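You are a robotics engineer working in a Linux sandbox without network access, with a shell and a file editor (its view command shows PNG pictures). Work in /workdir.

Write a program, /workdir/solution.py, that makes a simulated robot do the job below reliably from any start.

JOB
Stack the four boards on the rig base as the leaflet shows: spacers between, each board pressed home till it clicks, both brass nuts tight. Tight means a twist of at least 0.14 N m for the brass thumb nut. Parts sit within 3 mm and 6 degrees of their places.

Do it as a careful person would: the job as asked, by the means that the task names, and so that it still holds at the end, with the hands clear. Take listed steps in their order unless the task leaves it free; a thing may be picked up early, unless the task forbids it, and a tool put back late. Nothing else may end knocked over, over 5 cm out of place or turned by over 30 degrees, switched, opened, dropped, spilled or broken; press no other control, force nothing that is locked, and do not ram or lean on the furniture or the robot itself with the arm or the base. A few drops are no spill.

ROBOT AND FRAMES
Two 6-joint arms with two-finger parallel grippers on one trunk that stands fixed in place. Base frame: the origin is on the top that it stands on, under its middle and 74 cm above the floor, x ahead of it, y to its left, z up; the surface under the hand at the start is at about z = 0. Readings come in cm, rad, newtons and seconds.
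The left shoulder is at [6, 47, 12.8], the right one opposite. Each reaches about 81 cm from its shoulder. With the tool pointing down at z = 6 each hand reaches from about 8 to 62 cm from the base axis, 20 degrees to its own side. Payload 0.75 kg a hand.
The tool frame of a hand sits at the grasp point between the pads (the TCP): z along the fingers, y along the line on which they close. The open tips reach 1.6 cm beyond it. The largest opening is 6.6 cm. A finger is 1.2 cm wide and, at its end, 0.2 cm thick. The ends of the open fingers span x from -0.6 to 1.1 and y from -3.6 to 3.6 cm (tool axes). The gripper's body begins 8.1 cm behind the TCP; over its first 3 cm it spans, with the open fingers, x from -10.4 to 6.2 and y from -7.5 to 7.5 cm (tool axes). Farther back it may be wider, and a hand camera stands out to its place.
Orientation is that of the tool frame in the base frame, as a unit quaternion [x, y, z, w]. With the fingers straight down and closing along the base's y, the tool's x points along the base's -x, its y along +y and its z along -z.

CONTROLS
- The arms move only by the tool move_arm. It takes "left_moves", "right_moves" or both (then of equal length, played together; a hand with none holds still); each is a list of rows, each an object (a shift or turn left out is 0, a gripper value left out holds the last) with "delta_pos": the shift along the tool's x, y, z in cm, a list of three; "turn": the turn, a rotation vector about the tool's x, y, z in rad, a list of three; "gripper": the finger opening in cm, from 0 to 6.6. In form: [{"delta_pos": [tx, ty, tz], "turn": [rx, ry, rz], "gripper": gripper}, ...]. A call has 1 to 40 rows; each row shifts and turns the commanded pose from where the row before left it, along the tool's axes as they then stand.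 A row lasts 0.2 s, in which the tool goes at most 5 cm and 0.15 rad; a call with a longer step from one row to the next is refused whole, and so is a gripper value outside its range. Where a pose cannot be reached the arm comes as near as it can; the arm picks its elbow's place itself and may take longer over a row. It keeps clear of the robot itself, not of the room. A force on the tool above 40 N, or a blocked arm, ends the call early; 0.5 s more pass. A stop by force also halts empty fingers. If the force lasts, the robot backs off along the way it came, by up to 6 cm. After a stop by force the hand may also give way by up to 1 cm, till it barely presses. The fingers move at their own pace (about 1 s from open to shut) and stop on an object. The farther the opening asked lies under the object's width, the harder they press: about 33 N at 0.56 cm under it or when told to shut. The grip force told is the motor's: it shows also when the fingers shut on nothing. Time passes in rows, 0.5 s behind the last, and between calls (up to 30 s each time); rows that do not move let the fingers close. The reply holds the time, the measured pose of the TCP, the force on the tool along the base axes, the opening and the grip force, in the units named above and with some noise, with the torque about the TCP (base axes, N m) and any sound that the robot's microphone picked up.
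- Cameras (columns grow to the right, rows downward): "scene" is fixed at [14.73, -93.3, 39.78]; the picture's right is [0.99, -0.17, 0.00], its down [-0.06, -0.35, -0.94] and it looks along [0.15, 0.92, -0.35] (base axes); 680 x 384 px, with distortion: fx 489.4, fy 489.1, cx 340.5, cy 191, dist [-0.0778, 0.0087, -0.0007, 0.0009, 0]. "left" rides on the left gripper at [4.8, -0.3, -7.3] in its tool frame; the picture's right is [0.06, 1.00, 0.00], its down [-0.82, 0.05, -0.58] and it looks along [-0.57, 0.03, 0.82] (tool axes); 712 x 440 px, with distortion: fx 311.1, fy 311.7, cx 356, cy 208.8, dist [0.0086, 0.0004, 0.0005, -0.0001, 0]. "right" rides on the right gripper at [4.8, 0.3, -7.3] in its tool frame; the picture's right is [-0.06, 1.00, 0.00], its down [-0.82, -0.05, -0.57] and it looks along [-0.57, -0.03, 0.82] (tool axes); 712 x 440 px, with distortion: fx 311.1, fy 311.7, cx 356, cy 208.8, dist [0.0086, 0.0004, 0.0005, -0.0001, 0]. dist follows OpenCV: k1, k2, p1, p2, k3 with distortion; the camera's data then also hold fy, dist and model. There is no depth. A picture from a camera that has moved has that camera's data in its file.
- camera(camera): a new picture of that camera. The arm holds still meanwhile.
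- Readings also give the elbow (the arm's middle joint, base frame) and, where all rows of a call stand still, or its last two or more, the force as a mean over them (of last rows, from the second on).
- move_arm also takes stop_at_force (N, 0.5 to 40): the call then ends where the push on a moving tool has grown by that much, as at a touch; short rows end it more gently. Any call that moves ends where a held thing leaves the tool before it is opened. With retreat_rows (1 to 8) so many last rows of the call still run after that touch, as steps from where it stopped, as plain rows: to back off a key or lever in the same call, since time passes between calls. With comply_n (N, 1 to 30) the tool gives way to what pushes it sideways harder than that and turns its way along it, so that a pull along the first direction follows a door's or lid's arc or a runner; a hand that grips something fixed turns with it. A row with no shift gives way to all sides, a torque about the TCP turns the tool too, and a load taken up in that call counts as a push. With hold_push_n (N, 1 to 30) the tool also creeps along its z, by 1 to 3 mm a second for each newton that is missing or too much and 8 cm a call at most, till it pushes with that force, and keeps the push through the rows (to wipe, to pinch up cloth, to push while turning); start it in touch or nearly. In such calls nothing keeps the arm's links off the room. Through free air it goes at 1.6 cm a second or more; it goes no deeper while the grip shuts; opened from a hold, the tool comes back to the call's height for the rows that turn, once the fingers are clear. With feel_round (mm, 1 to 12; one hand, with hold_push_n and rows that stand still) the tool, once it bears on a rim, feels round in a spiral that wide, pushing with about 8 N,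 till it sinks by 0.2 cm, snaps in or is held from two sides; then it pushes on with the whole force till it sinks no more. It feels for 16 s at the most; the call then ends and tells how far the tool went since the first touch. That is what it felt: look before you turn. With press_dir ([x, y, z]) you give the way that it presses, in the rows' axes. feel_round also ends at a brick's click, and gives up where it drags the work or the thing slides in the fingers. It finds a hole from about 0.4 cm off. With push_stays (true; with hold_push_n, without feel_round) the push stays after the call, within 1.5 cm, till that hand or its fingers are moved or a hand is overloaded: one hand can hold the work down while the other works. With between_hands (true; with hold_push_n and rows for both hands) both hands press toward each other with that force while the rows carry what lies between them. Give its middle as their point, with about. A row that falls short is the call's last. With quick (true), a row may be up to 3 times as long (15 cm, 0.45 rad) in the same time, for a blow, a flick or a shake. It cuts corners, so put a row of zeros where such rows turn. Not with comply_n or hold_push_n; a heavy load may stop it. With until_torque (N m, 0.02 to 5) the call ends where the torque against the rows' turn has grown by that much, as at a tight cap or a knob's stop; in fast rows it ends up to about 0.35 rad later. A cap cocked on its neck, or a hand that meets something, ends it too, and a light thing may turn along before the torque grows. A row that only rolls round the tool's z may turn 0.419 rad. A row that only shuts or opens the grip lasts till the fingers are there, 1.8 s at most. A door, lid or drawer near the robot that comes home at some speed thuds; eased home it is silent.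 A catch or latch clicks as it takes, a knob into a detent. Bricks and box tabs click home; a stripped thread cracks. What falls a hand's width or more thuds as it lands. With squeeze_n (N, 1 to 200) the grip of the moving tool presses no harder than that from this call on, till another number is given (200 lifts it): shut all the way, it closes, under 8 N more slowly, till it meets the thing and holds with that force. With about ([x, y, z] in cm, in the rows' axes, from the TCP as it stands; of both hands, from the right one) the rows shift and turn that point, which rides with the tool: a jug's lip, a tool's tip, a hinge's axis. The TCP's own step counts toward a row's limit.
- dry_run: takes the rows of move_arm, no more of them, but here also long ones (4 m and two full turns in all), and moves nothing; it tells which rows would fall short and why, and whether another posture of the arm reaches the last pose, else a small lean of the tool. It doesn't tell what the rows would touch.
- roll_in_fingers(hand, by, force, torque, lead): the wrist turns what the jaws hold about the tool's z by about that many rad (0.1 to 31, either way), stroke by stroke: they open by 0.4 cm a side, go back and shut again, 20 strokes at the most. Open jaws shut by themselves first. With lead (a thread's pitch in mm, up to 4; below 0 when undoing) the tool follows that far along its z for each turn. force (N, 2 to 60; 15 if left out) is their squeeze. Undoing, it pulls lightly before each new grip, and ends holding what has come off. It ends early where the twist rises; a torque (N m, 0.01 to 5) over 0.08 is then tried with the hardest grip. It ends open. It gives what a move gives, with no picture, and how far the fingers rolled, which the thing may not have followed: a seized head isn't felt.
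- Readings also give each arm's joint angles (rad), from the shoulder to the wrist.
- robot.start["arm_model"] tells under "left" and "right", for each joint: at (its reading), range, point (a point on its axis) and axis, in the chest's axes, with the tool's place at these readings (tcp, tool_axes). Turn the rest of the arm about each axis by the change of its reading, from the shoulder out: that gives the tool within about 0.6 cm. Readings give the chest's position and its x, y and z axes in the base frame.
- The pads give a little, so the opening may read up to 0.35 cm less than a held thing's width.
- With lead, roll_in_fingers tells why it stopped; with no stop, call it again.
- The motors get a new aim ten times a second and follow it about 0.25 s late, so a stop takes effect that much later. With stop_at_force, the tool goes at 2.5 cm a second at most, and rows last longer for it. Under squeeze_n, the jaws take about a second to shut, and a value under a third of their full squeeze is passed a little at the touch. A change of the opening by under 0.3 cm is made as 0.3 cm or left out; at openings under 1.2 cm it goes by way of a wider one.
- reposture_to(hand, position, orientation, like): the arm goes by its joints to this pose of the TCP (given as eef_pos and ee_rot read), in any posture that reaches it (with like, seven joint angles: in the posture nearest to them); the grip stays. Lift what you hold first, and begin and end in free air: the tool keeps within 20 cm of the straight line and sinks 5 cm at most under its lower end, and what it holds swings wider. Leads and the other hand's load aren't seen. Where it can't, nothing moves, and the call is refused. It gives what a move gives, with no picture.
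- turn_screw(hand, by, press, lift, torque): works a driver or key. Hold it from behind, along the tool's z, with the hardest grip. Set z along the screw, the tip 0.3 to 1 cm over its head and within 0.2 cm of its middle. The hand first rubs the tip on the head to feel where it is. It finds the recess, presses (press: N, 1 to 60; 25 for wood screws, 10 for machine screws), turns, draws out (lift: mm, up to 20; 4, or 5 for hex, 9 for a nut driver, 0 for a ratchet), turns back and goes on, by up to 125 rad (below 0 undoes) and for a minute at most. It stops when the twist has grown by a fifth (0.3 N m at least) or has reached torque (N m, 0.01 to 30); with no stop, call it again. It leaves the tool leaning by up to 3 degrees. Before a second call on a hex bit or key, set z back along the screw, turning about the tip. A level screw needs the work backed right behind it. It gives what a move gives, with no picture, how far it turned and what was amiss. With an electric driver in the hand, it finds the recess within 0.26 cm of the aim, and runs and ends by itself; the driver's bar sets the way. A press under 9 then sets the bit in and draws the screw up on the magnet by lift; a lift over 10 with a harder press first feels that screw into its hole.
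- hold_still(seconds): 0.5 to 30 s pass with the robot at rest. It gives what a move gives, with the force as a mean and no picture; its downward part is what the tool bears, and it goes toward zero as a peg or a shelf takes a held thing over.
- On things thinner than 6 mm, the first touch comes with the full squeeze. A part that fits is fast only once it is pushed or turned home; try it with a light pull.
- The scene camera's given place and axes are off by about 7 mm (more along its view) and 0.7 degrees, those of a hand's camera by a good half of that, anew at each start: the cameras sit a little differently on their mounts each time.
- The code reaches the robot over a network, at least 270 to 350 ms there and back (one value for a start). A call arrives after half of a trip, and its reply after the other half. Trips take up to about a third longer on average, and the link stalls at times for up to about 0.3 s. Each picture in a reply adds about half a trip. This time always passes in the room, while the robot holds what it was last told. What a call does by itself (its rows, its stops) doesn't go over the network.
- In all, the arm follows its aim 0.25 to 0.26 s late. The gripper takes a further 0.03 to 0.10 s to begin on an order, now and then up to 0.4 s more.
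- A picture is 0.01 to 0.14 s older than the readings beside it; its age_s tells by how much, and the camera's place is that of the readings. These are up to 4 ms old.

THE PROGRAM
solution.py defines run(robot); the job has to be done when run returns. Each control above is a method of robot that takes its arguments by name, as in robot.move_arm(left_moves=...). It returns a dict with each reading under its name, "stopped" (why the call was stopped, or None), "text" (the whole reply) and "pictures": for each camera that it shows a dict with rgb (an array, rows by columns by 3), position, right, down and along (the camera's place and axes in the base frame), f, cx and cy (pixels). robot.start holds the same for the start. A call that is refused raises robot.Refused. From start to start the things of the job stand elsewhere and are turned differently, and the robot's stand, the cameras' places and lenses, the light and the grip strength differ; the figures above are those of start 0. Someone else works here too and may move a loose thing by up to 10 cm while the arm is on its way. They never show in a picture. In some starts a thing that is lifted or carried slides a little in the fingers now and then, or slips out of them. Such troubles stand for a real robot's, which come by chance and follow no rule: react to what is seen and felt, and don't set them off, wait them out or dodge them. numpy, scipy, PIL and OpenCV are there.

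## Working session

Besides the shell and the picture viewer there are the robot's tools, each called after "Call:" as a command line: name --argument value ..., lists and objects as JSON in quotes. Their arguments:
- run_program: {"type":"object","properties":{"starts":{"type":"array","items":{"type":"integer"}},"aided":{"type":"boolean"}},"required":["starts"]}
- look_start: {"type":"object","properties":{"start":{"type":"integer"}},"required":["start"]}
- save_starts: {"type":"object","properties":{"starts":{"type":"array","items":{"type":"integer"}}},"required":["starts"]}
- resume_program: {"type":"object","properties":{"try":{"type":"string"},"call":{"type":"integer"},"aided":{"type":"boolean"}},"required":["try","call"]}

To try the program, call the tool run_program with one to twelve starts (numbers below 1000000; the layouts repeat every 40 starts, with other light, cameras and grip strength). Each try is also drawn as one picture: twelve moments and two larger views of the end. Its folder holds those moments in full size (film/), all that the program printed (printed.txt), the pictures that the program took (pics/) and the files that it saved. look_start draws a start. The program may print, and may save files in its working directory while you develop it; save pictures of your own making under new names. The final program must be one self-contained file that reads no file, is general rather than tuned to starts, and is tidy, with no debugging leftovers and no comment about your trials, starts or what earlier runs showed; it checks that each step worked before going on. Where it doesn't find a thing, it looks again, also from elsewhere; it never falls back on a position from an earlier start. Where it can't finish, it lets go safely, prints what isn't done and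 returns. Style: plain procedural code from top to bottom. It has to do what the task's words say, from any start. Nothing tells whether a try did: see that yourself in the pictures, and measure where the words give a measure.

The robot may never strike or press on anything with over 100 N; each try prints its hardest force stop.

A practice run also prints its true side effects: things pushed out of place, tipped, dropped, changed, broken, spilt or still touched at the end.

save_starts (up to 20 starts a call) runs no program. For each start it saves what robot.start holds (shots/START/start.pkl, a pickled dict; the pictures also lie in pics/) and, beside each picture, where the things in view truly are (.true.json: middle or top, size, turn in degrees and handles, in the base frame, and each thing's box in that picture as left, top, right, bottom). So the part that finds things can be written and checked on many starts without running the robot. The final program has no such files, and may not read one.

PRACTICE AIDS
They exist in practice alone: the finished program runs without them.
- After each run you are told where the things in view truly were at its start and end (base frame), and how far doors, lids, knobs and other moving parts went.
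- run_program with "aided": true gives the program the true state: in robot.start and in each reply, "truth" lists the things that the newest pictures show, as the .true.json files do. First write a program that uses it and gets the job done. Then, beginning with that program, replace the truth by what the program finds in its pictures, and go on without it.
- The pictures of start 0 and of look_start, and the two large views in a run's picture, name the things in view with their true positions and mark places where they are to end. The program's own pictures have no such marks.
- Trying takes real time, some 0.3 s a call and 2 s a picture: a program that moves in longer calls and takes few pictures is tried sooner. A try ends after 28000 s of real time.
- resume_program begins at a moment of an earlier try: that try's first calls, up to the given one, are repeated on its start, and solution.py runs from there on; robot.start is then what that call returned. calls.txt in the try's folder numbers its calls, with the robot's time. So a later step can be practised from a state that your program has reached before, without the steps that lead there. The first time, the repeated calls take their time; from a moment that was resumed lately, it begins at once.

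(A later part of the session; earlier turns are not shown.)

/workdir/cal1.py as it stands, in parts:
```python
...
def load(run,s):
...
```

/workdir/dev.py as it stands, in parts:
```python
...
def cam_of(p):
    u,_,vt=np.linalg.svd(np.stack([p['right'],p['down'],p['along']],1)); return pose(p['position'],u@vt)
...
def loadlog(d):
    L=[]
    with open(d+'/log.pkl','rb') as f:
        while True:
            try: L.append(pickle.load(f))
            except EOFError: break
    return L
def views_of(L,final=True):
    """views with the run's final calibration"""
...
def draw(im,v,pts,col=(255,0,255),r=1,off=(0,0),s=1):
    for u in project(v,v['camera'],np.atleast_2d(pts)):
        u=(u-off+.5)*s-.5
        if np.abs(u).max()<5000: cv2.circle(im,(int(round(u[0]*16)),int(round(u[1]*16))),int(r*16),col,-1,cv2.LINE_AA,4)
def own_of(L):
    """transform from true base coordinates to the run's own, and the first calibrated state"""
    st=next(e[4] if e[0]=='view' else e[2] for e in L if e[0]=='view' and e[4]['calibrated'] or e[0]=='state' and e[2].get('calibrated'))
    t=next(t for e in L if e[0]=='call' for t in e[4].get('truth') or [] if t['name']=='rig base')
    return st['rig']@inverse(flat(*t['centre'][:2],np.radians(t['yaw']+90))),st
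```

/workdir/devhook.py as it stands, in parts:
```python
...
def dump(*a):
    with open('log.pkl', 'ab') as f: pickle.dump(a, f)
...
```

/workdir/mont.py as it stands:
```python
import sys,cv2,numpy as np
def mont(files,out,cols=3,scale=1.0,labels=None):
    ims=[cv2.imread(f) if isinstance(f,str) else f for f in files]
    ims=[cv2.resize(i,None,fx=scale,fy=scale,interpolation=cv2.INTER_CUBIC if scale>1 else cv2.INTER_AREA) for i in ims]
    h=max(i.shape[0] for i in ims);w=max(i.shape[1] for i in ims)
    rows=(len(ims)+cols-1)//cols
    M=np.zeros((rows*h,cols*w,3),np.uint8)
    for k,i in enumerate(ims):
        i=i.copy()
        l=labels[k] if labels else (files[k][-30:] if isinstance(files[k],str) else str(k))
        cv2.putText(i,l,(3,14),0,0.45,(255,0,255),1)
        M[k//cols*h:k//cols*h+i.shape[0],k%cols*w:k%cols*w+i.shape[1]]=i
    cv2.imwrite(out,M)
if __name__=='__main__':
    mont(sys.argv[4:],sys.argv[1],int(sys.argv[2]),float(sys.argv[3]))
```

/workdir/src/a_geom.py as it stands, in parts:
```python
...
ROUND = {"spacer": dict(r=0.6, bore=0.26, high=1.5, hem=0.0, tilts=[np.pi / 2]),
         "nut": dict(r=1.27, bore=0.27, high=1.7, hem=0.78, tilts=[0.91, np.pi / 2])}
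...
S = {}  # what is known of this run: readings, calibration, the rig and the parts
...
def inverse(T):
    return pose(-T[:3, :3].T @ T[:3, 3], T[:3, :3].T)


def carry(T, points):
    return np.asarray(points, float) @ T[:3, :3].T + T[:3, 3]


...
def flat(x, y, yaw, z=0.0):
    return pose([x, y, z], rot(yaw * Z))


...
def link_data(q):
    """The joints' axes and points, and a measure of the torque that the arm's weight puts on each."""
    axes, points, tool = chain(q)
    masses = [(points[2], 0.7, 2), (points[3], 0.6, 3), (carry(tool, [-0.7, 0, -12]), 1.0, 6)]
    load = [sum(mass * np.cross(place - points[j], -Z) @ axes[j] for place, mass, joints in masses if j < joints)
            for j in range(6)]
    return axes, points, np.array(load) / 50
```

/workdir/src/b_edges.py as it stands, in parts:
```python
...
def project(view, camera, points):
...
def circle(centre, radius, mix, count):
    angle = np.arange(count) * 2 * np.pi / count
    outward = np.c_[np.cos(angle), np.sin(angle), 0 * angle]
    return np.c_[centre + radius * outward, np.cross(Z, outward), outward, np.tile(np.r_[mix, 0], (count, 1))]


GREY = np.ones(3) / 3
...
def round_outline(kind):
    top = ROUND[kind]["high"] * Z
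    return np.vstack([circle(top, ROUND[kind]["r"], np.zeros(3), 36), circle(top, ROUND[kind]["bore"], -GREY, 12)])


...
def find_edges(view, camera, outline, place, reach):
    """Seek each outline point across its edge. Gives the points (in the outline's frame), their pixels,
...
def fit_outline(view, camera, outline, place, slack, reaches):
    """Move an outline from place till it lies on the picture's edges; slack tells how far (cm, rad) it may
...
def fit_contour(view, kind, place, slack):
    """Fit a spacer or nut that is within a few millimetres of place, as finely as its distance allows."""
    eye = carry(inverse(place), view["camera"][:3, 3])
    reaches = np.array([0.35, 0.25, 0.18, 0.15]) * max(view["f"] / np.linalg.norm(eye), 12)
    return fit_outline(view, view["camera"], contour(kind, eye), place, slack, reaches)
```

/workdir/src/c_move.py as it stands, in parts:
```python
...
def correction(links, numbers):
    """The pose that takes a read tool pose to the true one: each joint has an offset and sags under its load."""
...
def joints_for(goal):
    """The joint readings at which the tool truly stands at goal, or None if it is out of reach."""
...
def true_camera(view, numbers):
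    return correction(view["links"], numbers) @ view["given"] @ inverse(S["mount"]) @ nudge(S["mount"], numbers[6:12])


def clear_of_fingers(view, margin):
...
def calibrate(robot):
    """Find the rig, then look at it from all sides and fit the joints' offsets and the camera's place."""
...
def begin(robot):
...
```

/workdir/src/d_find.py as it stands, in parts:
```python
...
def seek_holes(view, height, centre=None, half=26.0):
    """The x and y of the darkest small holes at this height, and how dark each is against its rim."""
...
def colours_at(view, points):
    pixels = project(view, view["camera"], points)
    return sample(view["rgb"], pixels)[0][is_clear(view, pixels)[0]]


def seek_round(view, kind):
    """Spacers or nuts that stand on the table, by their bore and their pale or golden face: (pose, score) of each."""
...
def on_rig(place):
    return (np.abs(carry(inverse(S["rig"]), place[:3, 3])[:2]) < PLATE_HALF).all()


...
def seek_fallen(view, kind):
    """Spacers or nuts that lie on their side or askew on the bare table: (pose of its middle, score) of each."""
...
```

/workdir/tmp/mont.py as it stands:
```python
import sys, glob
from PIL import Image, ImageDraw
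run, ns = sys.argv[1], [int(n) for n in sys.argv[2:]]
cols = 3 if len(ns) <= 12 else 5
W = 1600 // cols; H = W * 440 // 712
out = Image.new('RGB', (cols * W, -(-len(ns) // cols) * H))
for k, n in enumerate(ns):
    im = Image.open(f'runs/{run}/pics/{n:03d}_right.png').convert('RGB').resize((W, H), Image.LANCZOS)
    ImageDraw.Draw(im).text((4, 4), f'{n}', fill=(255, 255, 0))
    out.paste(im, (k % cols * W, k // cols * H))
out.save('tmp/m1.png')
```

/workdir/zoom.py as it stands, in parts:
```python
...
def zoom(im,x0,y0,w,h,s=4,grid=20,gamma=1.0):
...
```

View /workdir/tmp/m1.png

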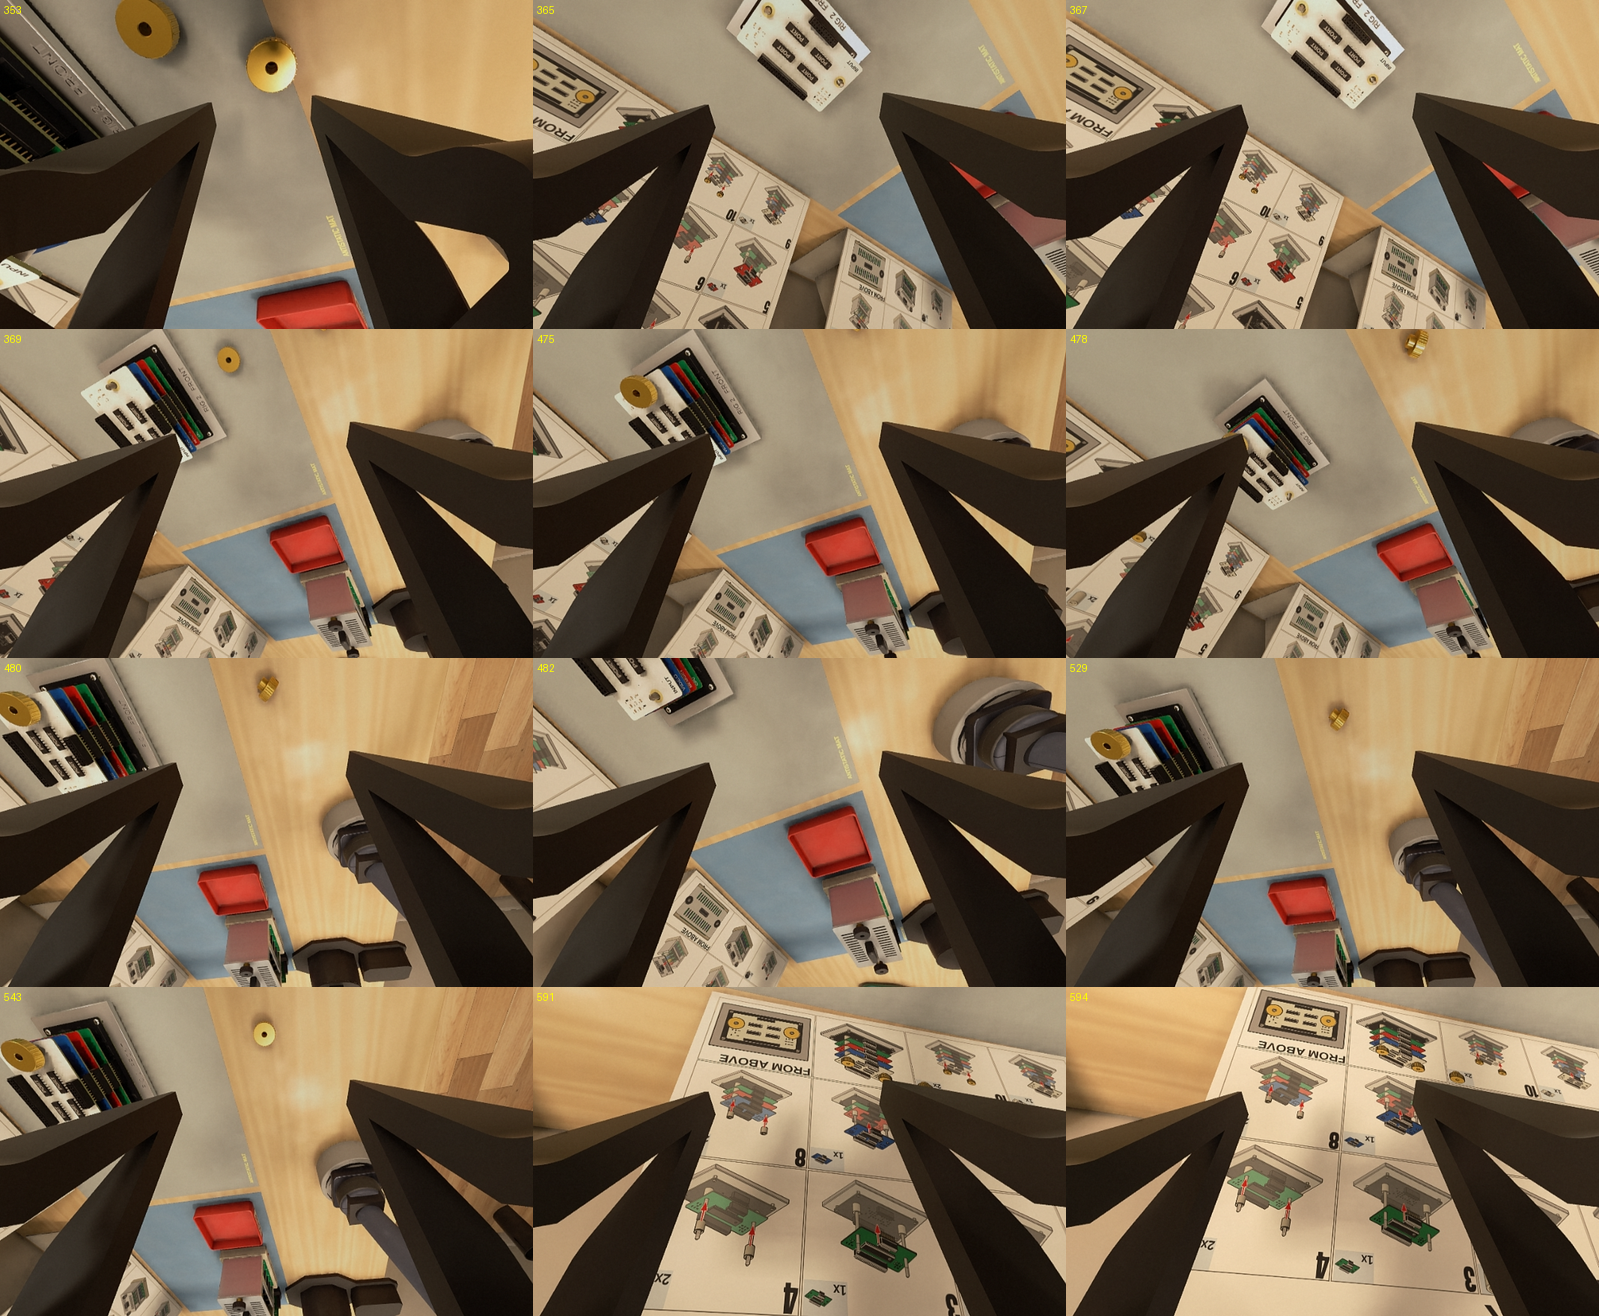

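```bash
cd /workdir && cat runs/042_start3391/pics/543_right.json | head -c 900; echo; ls runs/042_start3391/pics | grep 543; cat zoom.py | head -30; python3 - <<'EOF'
from PIL import Image
out = Image.new('RGB', (1600, 800))
for k, n in enumerate([480, 529, 543, 559, 574]):
    im = Image.open(f'/workdir/runs/042_start3391/pics/{n}_right.png').convert('RGB')
    out.paste(im.crop((300, 10, 420, 130)).resize((400, 400), Image.LANCZOS), (k % 4 * 400, k // 4 * 400))
out.save('/workdir/tmp/m1.png')
EOF
```

```text
{"position": [8.39, -28.18, 30.85], "right": [-0.9856, 0.1682, -0.0139], "down": [0.1307, 0.8127, 0.5678], "along": [0.1068, 0.5577, -0.8231], "f": 311.1, "cx": 356.0, "cy": 208.8, "fy": 311.7, "dist": [0.0086, 0.0004, 0.0005, -0.0001, 0], "model": "radial", "age_s": 0.048}
543_right.json
543_right.png
import cv2,numpy as np
def zoom(im,x0,y0,w,h,s=4,grid=20,gamma=1.0):
    c=np.zeros((h,w,3),np.uint8); H,W=im.shape[:2]
    xa,ya,xb,yb=max(x0,0),max(y0,0),min(x0+w,W),min(y0+h,H)
    c[ya-y0:yb-y0,xa-x0:xb-x0]=im[ya:yb,xa:xb]
    c=((c/255.)**gamma*255).astype(np.uint8)
    c=cv2.resize(c,None,fx=s,fy=s,interpolation=cv2.INTER_CUBIC)
    if grid:
        for x in range((x0+grid-1)//grid*grid,x0+w,grid):
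            X=int((x-x0+.5)*s); cv2.line(c,(X,0),(X,8),(0,255,255),1); cv2.putText(c,str(x),(X-10,30),0,.35,(0,255,255))
        for y in range((y0+grid-1)//grid*grid,y0+h,grid):
            Y=int((y-y0+.5)*s); cv2.line(c,(0,Y),(8,Y),(0,255,255),1); cv2.putText(c,str(y),(10,Y+4),0,.35,(0,255,255))
    return c
```

View /workdir/tmp/m1.png

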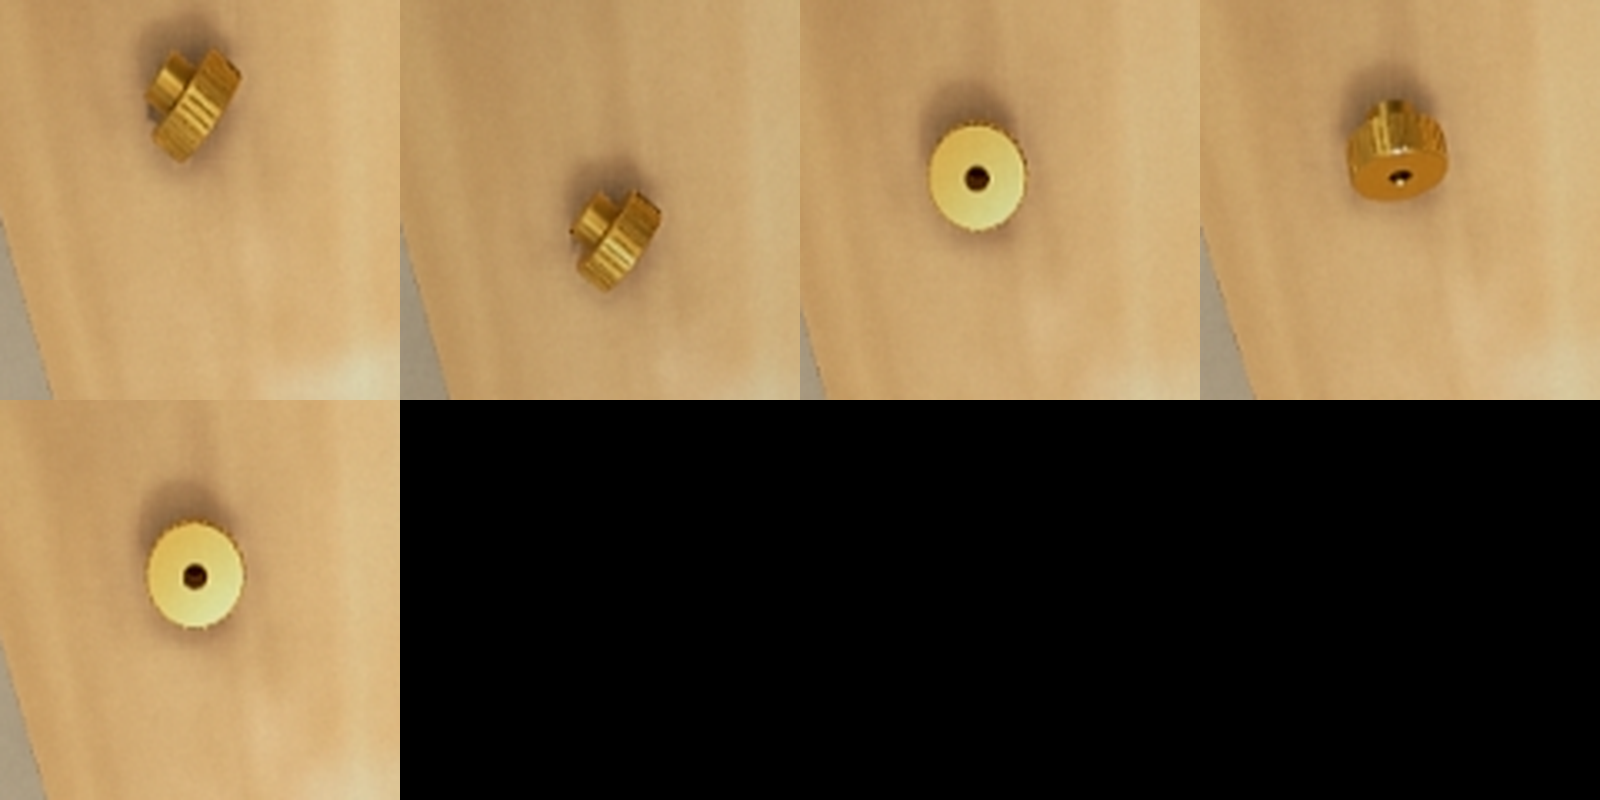

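```bash
cd /workdir && cat > tmp/t80.py <<'EOF'
exec(open('/workdir/dev.py').read())
def trace(*a): pass
def raw_view(run, n):
    v = json.load(open(f'/workdir/runs/{run}/pics/{n:03d}_right.json'))
    v['rgb'] = cv2.imread(f'/workdir/runs/{run}/pics/{n:03d}_right.png')[:, :, ::-1].astype(np.float32)
    v['camera'] = cam_of(v); v['clear'] = np.zeros(v['rgb'].shape[:2], np.uint8); v['clear'][4:130, 4:-4] = 1
    return v
S.update(rig=flat(30.5, -22, 0), parts=[], level=4)
for n in (543, 574):
    view = raw_view('042_start3391', n); size = ROUND['nut']
    for (x, y), depth in list(zip(*seek_holes(view, size["high"])))[:1]:
        face, beyond = (np.log(12 + colours_at(view, circle([x, y, size["high"]], size["r"] + d, GREY, 12)[:, :3])) for d in (-0.17, 0.2))
        print(n, x, y, 'depth', depth, 'golden', np.median(face[:, 0] - face[:, 2]), 'paler B', np.sort((face - beyond)[:, 2])[3], 'paler G', np.sort((face - beyond)[:, 1])[3], 'rim', np.sort(np.linalg.norm(face - beyond, axis=1))[3])
        print(fit_outline(view, view["camera"], round_outline('nut'), flat(x, y, 0), [0.2, 0.2, 0, 0, 0, 0], (3, 2, 1.5))[1:3])
EOF
python3 tmp/t80.py; ls runs/042_start3095/pics | grep png | tr '\n' ' ' | sed 's/_right.png//g' | tail -c 400; echo; cat tmp/missed.py | head -40; grep -h -A12 '"leaflet"' shots/0/pics/000_scene.true.json | head -5 | cut -c1-1500
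```

```text
000_left.png 000 000_scene.png 002 005 007 010 012 015 018 020 023 025 028 030 033 036 038 041 043 046 048 058 067 070 079 089 092 103 105 112 119 122 132 134 139 145 157 167 180 183 191 202 205 216 218 222 228 237 250 260 262 271 279 282 289 291 298 303 314 323 334 336 343 352 354 370 372 380 385 394 402 410 414 425 435 449 459 469 480 498 506 515 521 523 531 539 545 554 565 576 586 595 604 
import sys; sys.path.insert(0,'/workdir')
from dev import *
ims=[]
for d in sys.argv[1:]:
    L=loadlog(d); V=views_of(L,final=False)
    st=[e for e in L if e[0]=='state'][0]; S.update(st[2])
    T={}
    for e in L:
        if e[0]=='call' and e[1]<=st[1]:
            for t in e[4].get('truth') or []:
                if t['name'] in ('nylon spacer','brass thumb nut'): T[tuple(t['centre'])]=t
    own=S.get('own',np.eye(4)); P=S['parts']; num=S['numbers']
    print(d,len(T),'own',own[:2,3],'extra',[p['place'][:2,3] for p in P if p['kind'] in ROUND and min(np.linalg.norm(carry(own,c)[:2]-p['place'][:2,3]) for c in T)>1.2])
    for c,t in T.items():
        p=carry(own,c)
        if min(np.linalg.norm(p[:2]-q['place'][:2,3]) for q in P)>1.2:
            print(' missed',t['name'],c)
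            for v in V:
                if v['n']>st[1]: break
                v['camera']=true_camera(v,num); u=project(v,v['camera'],p)
                if 5<u[0]<707 and 5<u[1]<435 and v['clear'][int(u[1]),int(u[0])]:
                    ray=p-v['camera'][:3,3]; f=[(x[0][:2,3],round(x[1],2)) for x in seek_round(v,'spacer' if 'spacer' in t['name'] else 'nut') if np.linalg.norm(x[0][:2,3]-p[:2])<1.5]
                    z=zoom(bgr(v['rgb']),int(u[0])-20,int(u[1])-20,40,40,4,0); cv2.putText(z,'%d %.0f %s'%(v['n'],np.degrees(np.arccos(-ray[2]/np.linalg.norm(ray))),f and f[0][1]),(2,14),0,.45,(255,0,255),1); ims.append(z)
ims=ims[:24]
mont(ims,'tmp/o.png',8,1,labels=[' ']*99)Traceback (most recent call last):
  File "/workdir/tmp/t80.py", line 1, in <module>
    exec(open('/workdir/dev.py').read())
    ~~~~^^^^^^^^^^^^^^^^^^^^^^^^^^^^^^^^
  File "<string>", line 5, in <module>
  File "/workdir/tmp/mont.py", line 3, in <module>
    run, ns = sys.argv[1], [int(n) for n in sys.argv[2:]]
              ~~~~~~~~^^^
IndexError: list index out of range
```

```bash
cd /workdir && mv tmp/mont.py tmp/picmont.py && rm -rf tmp/__pycache__ && PYTHONPATH=/workdir python3 tmp/t80.py; python3 tmp/picmont.py 042_start3095 385 394 402 410 414 425 459 480 498 506 515 521; python3 - <<'EOF'
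import glob, json
for f in sorted(glob.glob('/workdir/shots/*/pics/000_scene.true.json'))[:40:4]:
    T = json.load(open(f)); T = T if isinstance(T, list) else T.get('things', T)
    rig = [t for t in T if t['name'] == 'rig base']
    print(f.split('/')[3], [t['centre'] for t in rig], [(t['centre'], t.get('size'), t.get('yaw')) for t in T if t['name'] == 'leaflet'])
EOF
```

```text
0 [] []
12 [] []
17 [[30.5, -27.0, 4.8]] []
20 [] []
24 [] [([59.0, 29.0, 13.3], [42.0, 19.3, 26.5], -90.0)]
28 [] []
31 [] []
35 [] []
39 [[35.5, -22.0, 4.8]] [([64.0, 29.0, 13.3], [42.0, 19.3, 26.5], -90.0), ([59.5, -24.4, 13.3], [42.0, 19.3, 26.5], -95.0)]
7 [] [([59.0, 34.0, 13.3], [42.0, 19.3, 26.5], -90.0)]Traceback (most recent call last):
  File "/workdir/tmp/t80.py", line 1, in <module>
    exec(open('/workdir/dev.py').read())
    ~~~~^^^^^^^^^^^^^^^^^^^^^^^^^^^^^^^^
  File "<string>", line 2, in <module>
  File "<string>", line 8, in <module>
ModuleNotFoundError: No module named 'cv2'
```

View /workdir/tmp/m1.png

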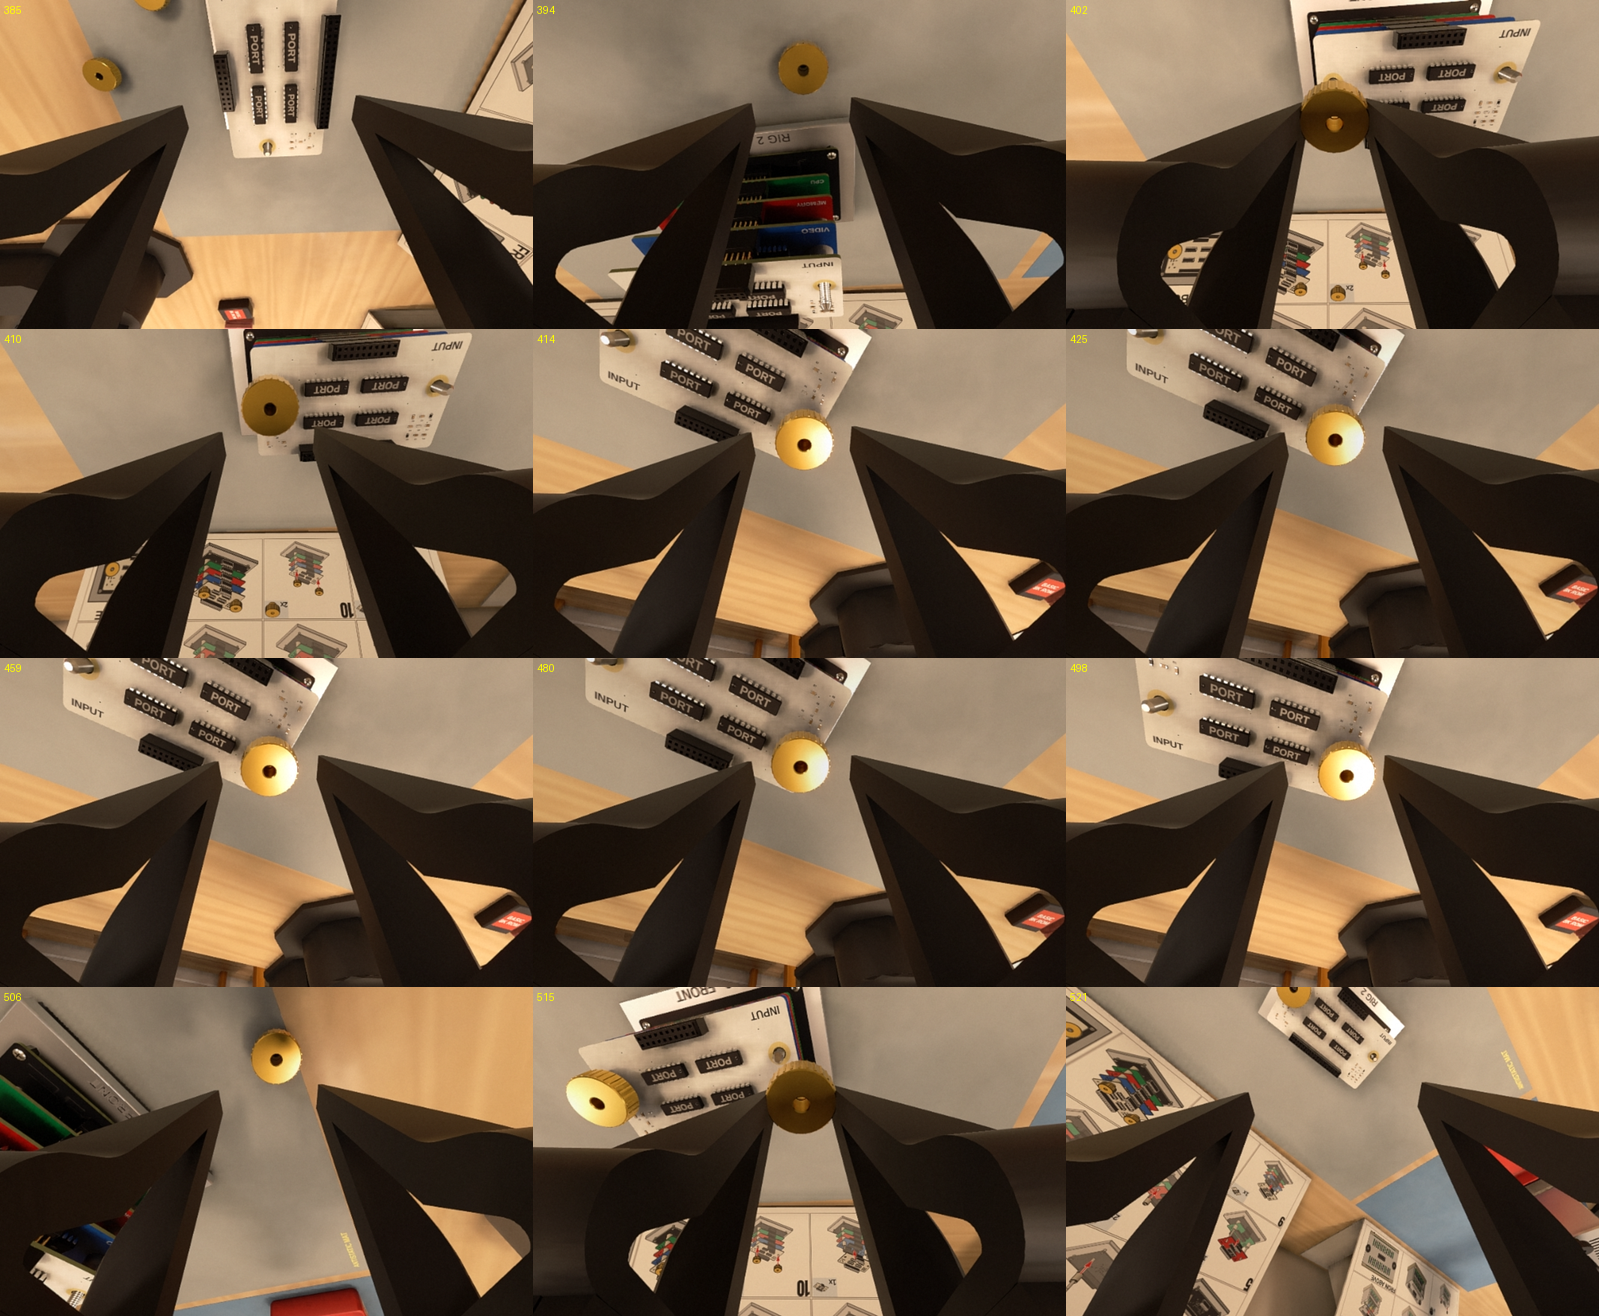

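```bash
cd /workdir && sed -i "1s#.*#import sys; sys.path.insert(0,'/workdir'); from dev import *#" tmp/t80.py && python3 tmp/t80.py; grep -n camera runs/042_start3095/calls.txt | tail -22 | tr '\n' ';'; echo; sed -n 440,470p runs/042_start3095/calls.txt | tr '\n' ';'; echo; ls exp; cat exp/none.py; df -h /workdir | tail -1
```

```text
543 9.861935312250889 -23.504166165263236 depth 1.3366778 golden 0.6628592 paler B 0.09336233 paler G 0.30830908 rim 0.41146258
(np.float64(0.5833333333333334), 28)
574 9.874803854442995 -24.116668817481706 depth 1.3078446 golden 0.630893 paler B 0.16721773 paler G 0.3080716 rim 0.4186951
(np.float64(0.8333333333333334), 40)
363:363 633.3 s camera;367:367 640.8 s camera;377:377 668.7 s camera;387:387 692.9 s camera;400:400 721.1 s camera;409:409 744.4 s camera;419:419 771.0 s camera;429:429 795.7 s camera;446:446 833.0 s camera;454:454 849.9 s camera;462:462 863.5 s camera;468:468 876.8 s camera;470:470 880.9 s camera;478:478 894.6 s camera;486:486 906.5 s camera;491:491 916.0 s camera;500:500 939.0 s camera;510:510 964.1 s camera;521:521 990.0 s camera;530:530 1013.0 s camera;539:539 1036.0 s camera;548:548 1059.0 s camera;
440 822.7 s move_arm;441 824.4 s move_arm;442 826.0 s move_arm;443 827.5 s move_arm;444 831.4 s move_arm;445 832.6 s move_arm;446 833.0 s camera;447 834.7 s move_arm;448 836.6 s move_arm;449 838.2 s move_arm;450 839.9 s move_arm;451 841.4 s move_arm;452 842.9 s move_arm;453 849.5 s move_arm;454 849.9 s camera;455 851.4 s move_arm;456 852.7 s move_arm;457 854.7 s move_arm;458 855.9 s move_arm;459 857.4 s move_arm;460 858.8 s move_arm;461 863.1 s move_arm;462 863.5 s camera;463 868.3 s move_arm;464 870.5 s move_arm;465 871.8 s move_arm;466 873.5 s move_arm;467 876.4 s move_arm;468 876.8 s camera;469 880.5 s move_arm;470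 880.9 s camera;
drop.tpl
e1.py
e10.py
e11.py
e12.py
e13.py
e14.py
e15.py
e16.py
e17.py
e18.py
e19.py
e2.py
e3.py
e4.py
e5.py
e6.py
e7.py
e8.py
e9.py
none.py
/dev/vda        252G   53G   29G  65% /
```

Call:
save_starts --starts '[3391,3095]'

```text
shots/3391: start.pkl, pics/000_scene.true.json, pics/000_right.true.json, pics/000_left.true.json
shots/3095: start.pkl, pics/000_scene.true.json, pics/000_right.true.json, pics/000_left.true.json
```

```bash
cd /workdir && cat > tmp/rebuild.py <<'EOF'
"""Rebuild the calibration of a run of the final file from its saved pictures."""
import sys; sys.path.insert(0,'/workdir')
import dev; from dev import *
dev.trace = lambda *a: None
def rebuild(run, openings={}):
    start = pickle.load(open(f'/workdir/shots/{run.split("start")[1]}/start.pkl', 'rb'))
    class R: pass
    R.start = start; begin(R)
    ns = sorted(int(os.path.basename(f)[:3]) for f in glob.glob(f'/workdir/runs/{run}/pics/*_right.json'))[1:]
    def view_of(n):
        v = json.load(open(f'/workdir/runs/{run}/pics/{n:03d}_right.json'))
        v['rgb'] = cv2.imread(f'/workdir/runs/{run}/pics/{n:03d}_right.png')[:, :, ::-1].astype(np.float32)
        v['given'] = cam_of(v); keep = S['numbers']; S['numbers'] = np.zeros(18)
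        q = joints_for(v['given'] @ inverse(S['mount'])); S['numbers'] = keep
        v['links'] = link_data(q if q is not None else S['q']); v['opening'] = openings.get(n, 6.6); v['n'] = n
        v['camera'] = true_camera(v, S['numbers']); v['tool'] = correction(v['links'], S['numbers']) @ v['given'] @ inverse(S['mount'])
        v['clear'] = clear_of_fingers(v, 5 if S['calibrated'] else 22); return v
    it = iter(ns); dev.fly = lambda *a: None; dev.look = lambda robot: view_of(next(it))
    calibrate(None)
    return view_of, ns
EOF
cat > tmp/t81.py <<'EOF'
from rebuild import *
view_of, ns = rebuild('042_start3391'); print(S['rig'][:2, 3], S['numbers']); S['level'] = 4
pickle.dump({k: v for k, v in S.items() if k != 'sightings'}, open('/workdir/tmp/state3391.pkl', 'wb'))
for n in (543, 574):
    view = view_of(n); size = ROUND['nut']
    for (x, y), depth in list(zip(*seek_holes(view, size["high"])))[:1]:
        face, beyond = (np.log(12 + colours_at(view, circle([x, y, size["high"]], size["r"] + d, GREY, 12)[:, :3])) for d in (-0.17, 0.2))
        print(n, x, y, 'depth', depth, 'golden', np.median(face[:, 0] - face[:, 2]), 'paler B', np.sort((face - beyond)[:, 2])[3], 'paler G', np.sort((face - beyond)[:, 1])[3], 'rim', np.sort(np.linalg.norm(face - beyond, axis=1))[3])
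        print(fit_outline(view, view["camera"], round_outline('nut'), flat(x, y, 0), [0.2, 0.2, 0, 0, 0, 0], (3, 2, 1.5))[1:3], seek_round(view, 'nut'))
for n in [n for n in ns if n >= 475]:
    view = view_of(n); print(n, [(p[:2, 3], round(s, 2)) for p, s in seek_round(view, 'nut')], [(p[:3, 3], round(np.arccos(p[2, 2]), 2), round(s, 2)) for p, s in seek_fallen(view, 'nut')])
EOF
sleep 5; python3 tmp/t81.py
```

```text
[ 30.41 -21.99] [-0.   -0.   -0.    0.01  0.01  0.01 -0.61  0.13  0.53  0.   -0.01  0.    0.   -0.    0.    0.02  0.    0.  ]
543 9.711996204958009 -22.951858526743642 depth 1.2760551 golden 0.67745996 paler B 0.06168604 paler G 0.29500246 rim 0.3683186
(np.float64(0.5208333333333334), 25) []
574 9.63523435541266 -23.55823173582917 depth 1.2181025 golden 0.6832192 paler B 0.08457661 paler G 0.27075195 rim 0.33903676
(np.float64(0.6041666666666666), 29) []
475 [] []
478 [] [(array([  9.47, -23.28,   1.21]), np.float64(0.91), np.float64(0.42))]
480 [] [(array([  9.52, -22.48,   1.18]), np.float64(1.57), np.float64(0.77))]
482 [] []
484 [] []
486 [] []
488 [] [(array([  9.74, -22.97,   1.21]), np.float64(0.91), np.float64(0.46))]
490 [] []
493 [] []
495 [] []
497 [] []
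499 [] []
501 [] [(array([ 52.65, -36.63,   1.21]), np.float64(0.91), np.float64(0.54)), (array([ 54.34, -17.36,   1.18]), np.float64(1.57), np.float64(0.46)), (array([ 52.84, -28.7 ,   1.21]), np.float64(0.91), np.float64(0.46))]
503 [] []
505 [] []
508 [] [(array([ 57.27, -22.75,   1.18]), np.float64(1.57), np.float64(0.5)), (array([ 52.01, -38.46,   1.21]), np.float64(0.91), np.float64(0.41)), (array([ 53.05, -19.16,   1.18]), np.float64(1.57), np.float64(0.43))]
510 [] []
512 [] []
514 [] []
516 [] [(array([ 52.63, -41.42,   1.21]), np.float64(0.91), np.float64(0.5)), (array([ 52.61, -35.46,   1.18]), np.float64(1.57), np.float64(0.57)), (array([ 52.57, -35.43,   1.21]), np.float64(0.91), np.float64(0.59))]
518 [] []
521 [] [(array([ 55.41, -24.76,   1.18]), np.float64(1.57), np.float64(0.45)), (array([ 51.78, -35.86,   1.18]), np.float64(1.57), np.float64(0.43)), (array([ 54.45, -29.08,   1.18]), np.float64(1.57), np.float64(0.45))]
523 [] []
525 [] []
527 [] []
529 [] [(array([  9.51, -22.49,   1.18]), np.float64(1.57), np.float64(0.68))]
543 [] [(array([  9.69, -22.76,   1.21]), np.float64(0.91), np.float64(0.69))]
559 [] [(array([  9.69, -23.54,   1.21]), np.float64(0.91), np.float64(0.91))]
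574 [] [(array([  9.69, -23.38,   1.21]), np.float64(0.91), np.float64(0.61))]
591 [] [(array([ 51.95, -36.55,   1.21]), np.float64(0.91), np.float64(0.46)), (array([ 51.59, -42.75,   1.21]), np.float64(0.91), np.float64(0.44)), (array([ 51.3 , -26.79,   1.21]), np.float64(0.91), np.float64(0.5)), (array([ 68.28, -32.23,   1.21]), np.float64(0.91), np.float64(0.44))]
594 [] [(array([ 51.95, -36.55,   1.21]), np.float64(0.91), np.float64(0.52)), (array([ 67.64, -32.77,   1.18]), np.float64(1.57), np.float64(0.52)), (array([ 53.66, -24.43,   1.21]), np.float64(0.91), np.float64(0.43))]
596 [] [(array([ 51.48, -36.39,   1.18]), np.float64(1.57), np.float64(0.46)), (array([ 68.13, -31.48,   1.18]), np.float64(1.57), np.float64(0.52)), (array([ 51.34, -26.61,   1.21]), np.float64(0.91), np.float64(0.48))]
598 [] [(array([ 55.17, -21.68,   1.21]), np.float64(0.91), np.float64(0.54)), (array([ 72.26, -20.71,   1.18]), np.float64(1.57), np.float64(0.44))]
```

```bash
cd /workdir && cat > tmp/t82.py <<'EOF'
from rebuild import *
view_of, ns = rebuild('042_start3391'); S['level'] = 4
ims = []
for n in (543, 574, 369):
    view = view_of(n); size = ROUND['nut']
    for (x, y), depth in zip(*seek_holes(view, size["high"])):
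        if x < 22 and abs(y + 23) < 2: break
    place, share, count, _ = fit_outline(view, view["camera"], round_outline('nut'), flat(x, y, 0), [0.2, 0.2, 0, 0, 0, 0], (3, 2, 1.5))
    u = project(view, view['camera'], carry(place, 1.7 * Z)); off = (int(u[0]) - 25, int(u[1]) - 25)
    z = zoom(bgr(view['rgb']), *off, 50, 50, 10, 0)
    draw(z, view, carry(place, round_outline('nut')[:, :3]), r=2, off=off, s=10)
    pts, found, normal, _ = find_edges(view, view['camera'], round_outline('nut'), place, 2)
    for f in found: cv2.circle(z, tuple(((f - off + .5) * 10).astype(int)), 2, (255, 255, 0), -1)
    ims.append(z)
    print(n, share, count, 'contour', fit_contour(view, 'nut', place, [0.3, 0.3, 0.05, 0, 0, 0])[1:3], 'free z', [(f[0][2, 3], f[1]) for f in [fit_outline(view, view["camera"], round_outline('nut'), flat(x, y, 0), [0.3, 0.3, 1, 0, 0, 0], (3, 2, 1.5))]],
          'other reaches', [fit_outline(view, view["camera"], round_outline('nut'), flat(x, y, 0), [0.2, 0.2, 0, 0, 0, 0], r)[1] for r in ((3, 2, 2), (3, 2.5, 2.5), (3, 3, 3))])
cv2.imwrite('/workdir/tmp/m1.png', np.hstack(ims))
EOF
python3 tmp/t82.py
```

```text
543 0.5208333333333334 25 contour (np.float64(0.975), 39) free z [(np.float64(-1.5340461522471265), np.float64(1.0))] other reaches [np.float64(0.5208333333333334), np.float64(0.5833333333333334), np.float64(0.7291666666666666)]
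574 0.6041666666666666 29 contour (np.float64(0.75), 30) free z [(np.float64(-1.4520336720301603), np.float64(1.0))] other reaches [np.float64(0.6041666666666666), np.float64(0.6458333333333334), np.float64(0.8333333333333334)]
369 0.7916666666666666 38 contour (np.float64(0.75), 30) free z [(np.float64(-0.8060360498262121), np.float64(1.0))] other reaches [np.float64(0.7916666666666666), np.float64(0.9791666666666666), np.float64(1.0)]
```

View /workdir/tmp/m1.png

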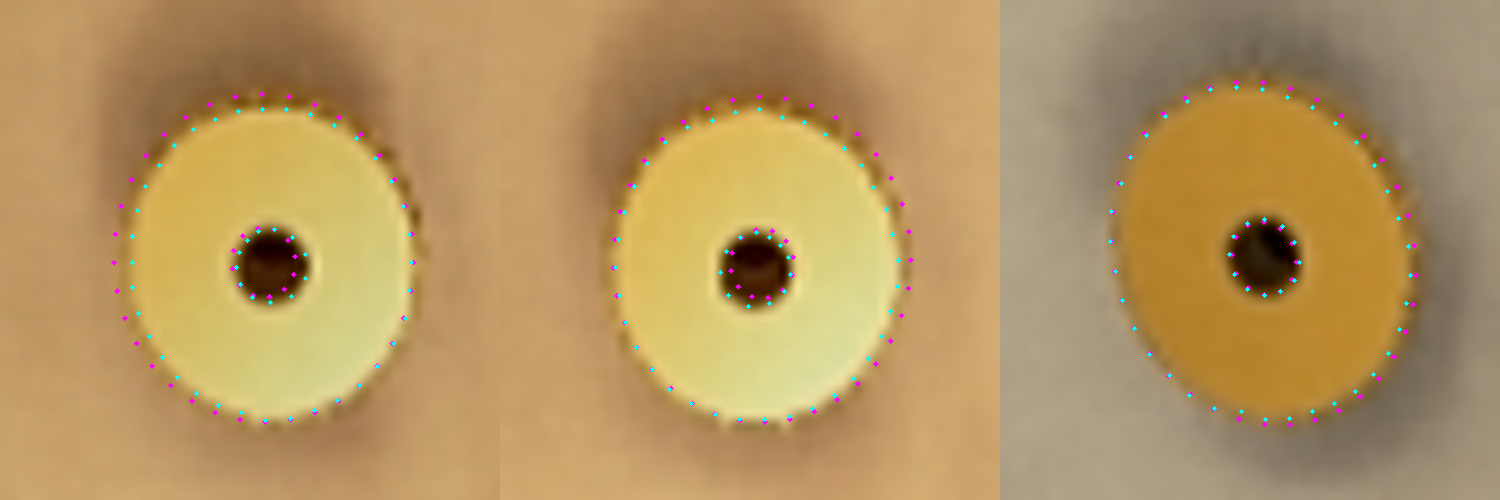

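```bash
cd /workdir && nproc && cat > tmp/t83.py <<'EOF'
import sys; sys.path.insert(0,'/workdir')
import dev; from dev import *
from multiprocessing import Pool
dev.trace = lambda *a: None
cv2.setNumThreads(1)
def outline(r): return np.vstack([circle(1.7 * Z, r, np.zeros(3), 36), circle(1.7 * Z, 0.27, -GREY, 12)])
def one(d):
    try:
        L = loadlog(d); own, st = own_of(L)
    except Exception: return []
    V = views_of(L); rows = []
    truth = {e[1]: e[4]['truth'] for e in L if e[0] == 'call' and e[4].get('truth')}
    for v in V:
        if v['tag'] not in ('calibrate', 'survey', 'next_part', 'put_on', 'stand_up', 'locate_rig') or v['n'] not in truth: continue
        if v['camera'][2, 3] < 19: continue
        S['rig'] = v['S'].get('rig', st['rig']) if v['S']['calibrated'] else st['rig']
        nuts = [carry(own, t['centre'])[:2] for t in truth[v['n']] if 'brass' in t['name'] and t['centre'][2] < 1.0]
        for (x, y), depth in zip(*seek_holes(v, 1.7)):
            face, beyond = (np.log(12 + colours_at(v, circle([x, y, 1.7], 1.27 + d_, GREY, 12)[:, :3])) for d_ in (-0.17, 0.2))
            if min(len(face), len(beyond)) < 12 or on_rig(flat(x, y, 0)): continue
            golden, paler = np.median(face[:, 0] - face[:, 2]), np.sort(face - beyond, 0)
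            rim = np.sort(np.linalg.norm(face - beyond, axis=1))[3]
            if rim < 0.08 or np.sqrt(min(depth, 4 * rim) * min(depth, rim)) < 0.27: continue
            shares = [fit_outline(v, v['camera'], outline(r), flat(x, y, 0), [0.2, 0.2, z, 0, 0, 0], (3, 2, 1.5))[1] for r, z in ((1.27, 0), (1.24, 0), (1.22, 0), (1.2, 0), (1.23, 0.3))]
            rows.append([any(np.hypot(x - n[0], y - n[1]) < 0.8 for n in nuts), x, y, depth, rim, golden, paler[3, 2], paler[3, 1], *shares, int(d.split('start')[1]), v['n'], int(d.split('/')[-1][:3])])
    return rows
if __name__ == '__main__':
    ds = [d for p in ('025', '027', '031', '037') for d in sorted(glob.glob(f'/workdir/runs/{p}_start*'))]
    with Pool(4) as p: R = np.array([r for rows in p.map(one, ds, 1) for r in rows], float)
    np.save('/workdir/tmp/r83.npy', R); print(R.shape, R[:, 0].sum())
EOF
time timeout 570 python3 tmp/t83.py
```

```text
2
real	9m30.034s
user	0m2.825s
sys	1m26.874s
```

```bash
cd /workdir && pkill -f t83.py; free -g | head -2; sed -i "s/with Pool(4) as p: R = np.array(\[r for rows in p.map(one, ds, 1) for r in rows\], float)/R = []\n    for d in ds[int(sys.argv[1])::2]: R += one(d); print(d, len(R), flush=True); np.save(f'\/workdir\/tmp\/r83_{sys.argv[1]}.npy', np.array(R, float))/; /r83.npy/d" tmp/t83.py && tail -5 tmp/t83.py && (OMP_NUM_THREADS=1 OPENBLAS_NUM_THREADS=1 timeout 560 python3 tmp/t83.py 0 > tmp/l0.txt 2>&1 & OMP_NUM_THREADS=1 OPENBLAS_NUM_THREADS=1 timeout 560 python3 tmp/t83.py 1 > tmp/l1.txt 2>&1; wait); tail -n 3 tmp/l0.txt tmp/l1.txt
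```

```text
               total        used        free      shared  buff/cache   available
Mem:               3           0           3           0           0           3
    return rows
if __name__ == '__main__':
    ds = [d for p in ('025', '027', '031', '037') for d in sorted(glob.glob(f'/workdir/runs/{p}_start*'))]
    R = []
    for d in ds[int(sys.argv[1])::2]: R += one(d); print(d, len(R), flush=True); np.save(f'/workdir/tmp/r83_{sys.argv[1]}.npy', np.array(R, float))
==> tmp/l0.txt <==
/workdir/runs/037_start1332 1274
/workdir/runs/037_start1414 1350
/workdir/runs/037_start1497 1433

==> tmp/l1.txt <==
/workdir/runs/037_start1373 1346
/workdir/runs/037_start1456 1399
/workdir/runs/037_start1538 1458
```

```bash
cd /workdir && cat > tmp/t84.py <<'EOF'
import numpy as np
np.set_printoptions(suppress=True, linewidth=200, precision=2)
R = np.vstack([np.load(f'/workdir/tmp/r83_{k}.npy') for k in (0, 1)])
t, x, y, depth, rim, golden, pb, pg = R[:, :8].T; t = t > 0
print('true', t.sum(), 'false', (~t).sum())
for name, gate in (('blue', (golden > 0.6) | (pb > 0.15)), ('green', (golden > 0.6) | (pg > 0.15))):
    for k, lab in enumerate(('1.27', '1.24', '1.22', '1.20', '1.23z')):
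        share = R[:, 8 + k]; score = share * np.sqrt(np.minimum(depth, 4 * rim) * np.minimum(depth, rim))
        print(name, lab, 'true share pct', np.percentile(share[t], [1, 5, 25, 50]), *[f'| >{th}: miss {(t & ~(gate & (share > th) & (score > .27))).sum()} false {(~t & gate & (share > th) & (score > .27)).sum()}' for th in (0.6, 0.65, 0.75)])
share = R[:, 9]; score = share * np.sqrt(np.minimum(depth, 4 * rim) * np.minimum(depth, rim)); gate = (golden > 0.6) | (pg > 0.15)
print(R[~t & gate & (share > .65) & (score > .27)][:20]); print(R[t & ~(gate & (share > .65) & (score > .27))][:12])
EOF
python3 tmp/t84.py
```

```text
true 613 false 2278
blue 1.27 true share pct [0.54 0.62 0.81 0.9 ] | >0.6: miss 21 false 0 | >0.65: miss 49 false 0 | >0.75: miss 93 false 0
blue 1.24 true share pct [0.77 0.83 0.94 0.98] | >0.6: miss 6 false 0 | >0.65: miss 6 false 0 | >0.75: miss 9 false 0
blue 1.22 true share pct [0.65 0.69 0.88 0.96] | >0.6: miss 8 false 0 | >0.65: miss 19 false 0 | >0.75: miss 73 false 0
blue 1.20 true share pct [0.5  0.56 0.73 0.9 ] | >0.6: miss 56 false 0 | >0.65: miss 99 false 0 | >0.75: miss 189 false 0
blue 1.23z true share pct [0.79 0.85 0.94 0.98] | >0.6: miss 6 false 0 | >0.65: miss 6 false 0 | >0.75: miss 8 false 0
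green 1.27 true share pct [0.54 0.62 0.81 0.9 ] | >0.6: miss 16 false 0 | >0.65: miss 44 false 0 | >0.75: miss 90 false 0
green 1.24 true share pct [0.77 0.83 0.94 0.98] | >0.6: miss 1 false 0 | >0.65: miss 1 false 0 | >0.75: miss 4 false 0
green 1.22 true share pct [0.65 0.69 0.88 0.96] | >0.6: miss 3 false 0 | >0.65: miss 14 false 0 | >0.75: miss 68 false 0
green 1.20 true share pct [0.5  0.56 0.73 0.9 ] | >0.6: miss 51 false 0 | >0.65: miss 94 false 0 | >0.75: miss 184 false 0
green 1.23z true share pct [0.79 0.85 0.94 0.98] | >0.6: miss 1 false 0 | >0.65: miss 1 false 0 | >0.75: miss 3 false 0
[]
[[  1.    20.79 -19.44   0.33   0.43   1.28  -0.91  -0.32   0.85   0.77   0.77   0.75   0.81 601.    11.    31.  ]]
```

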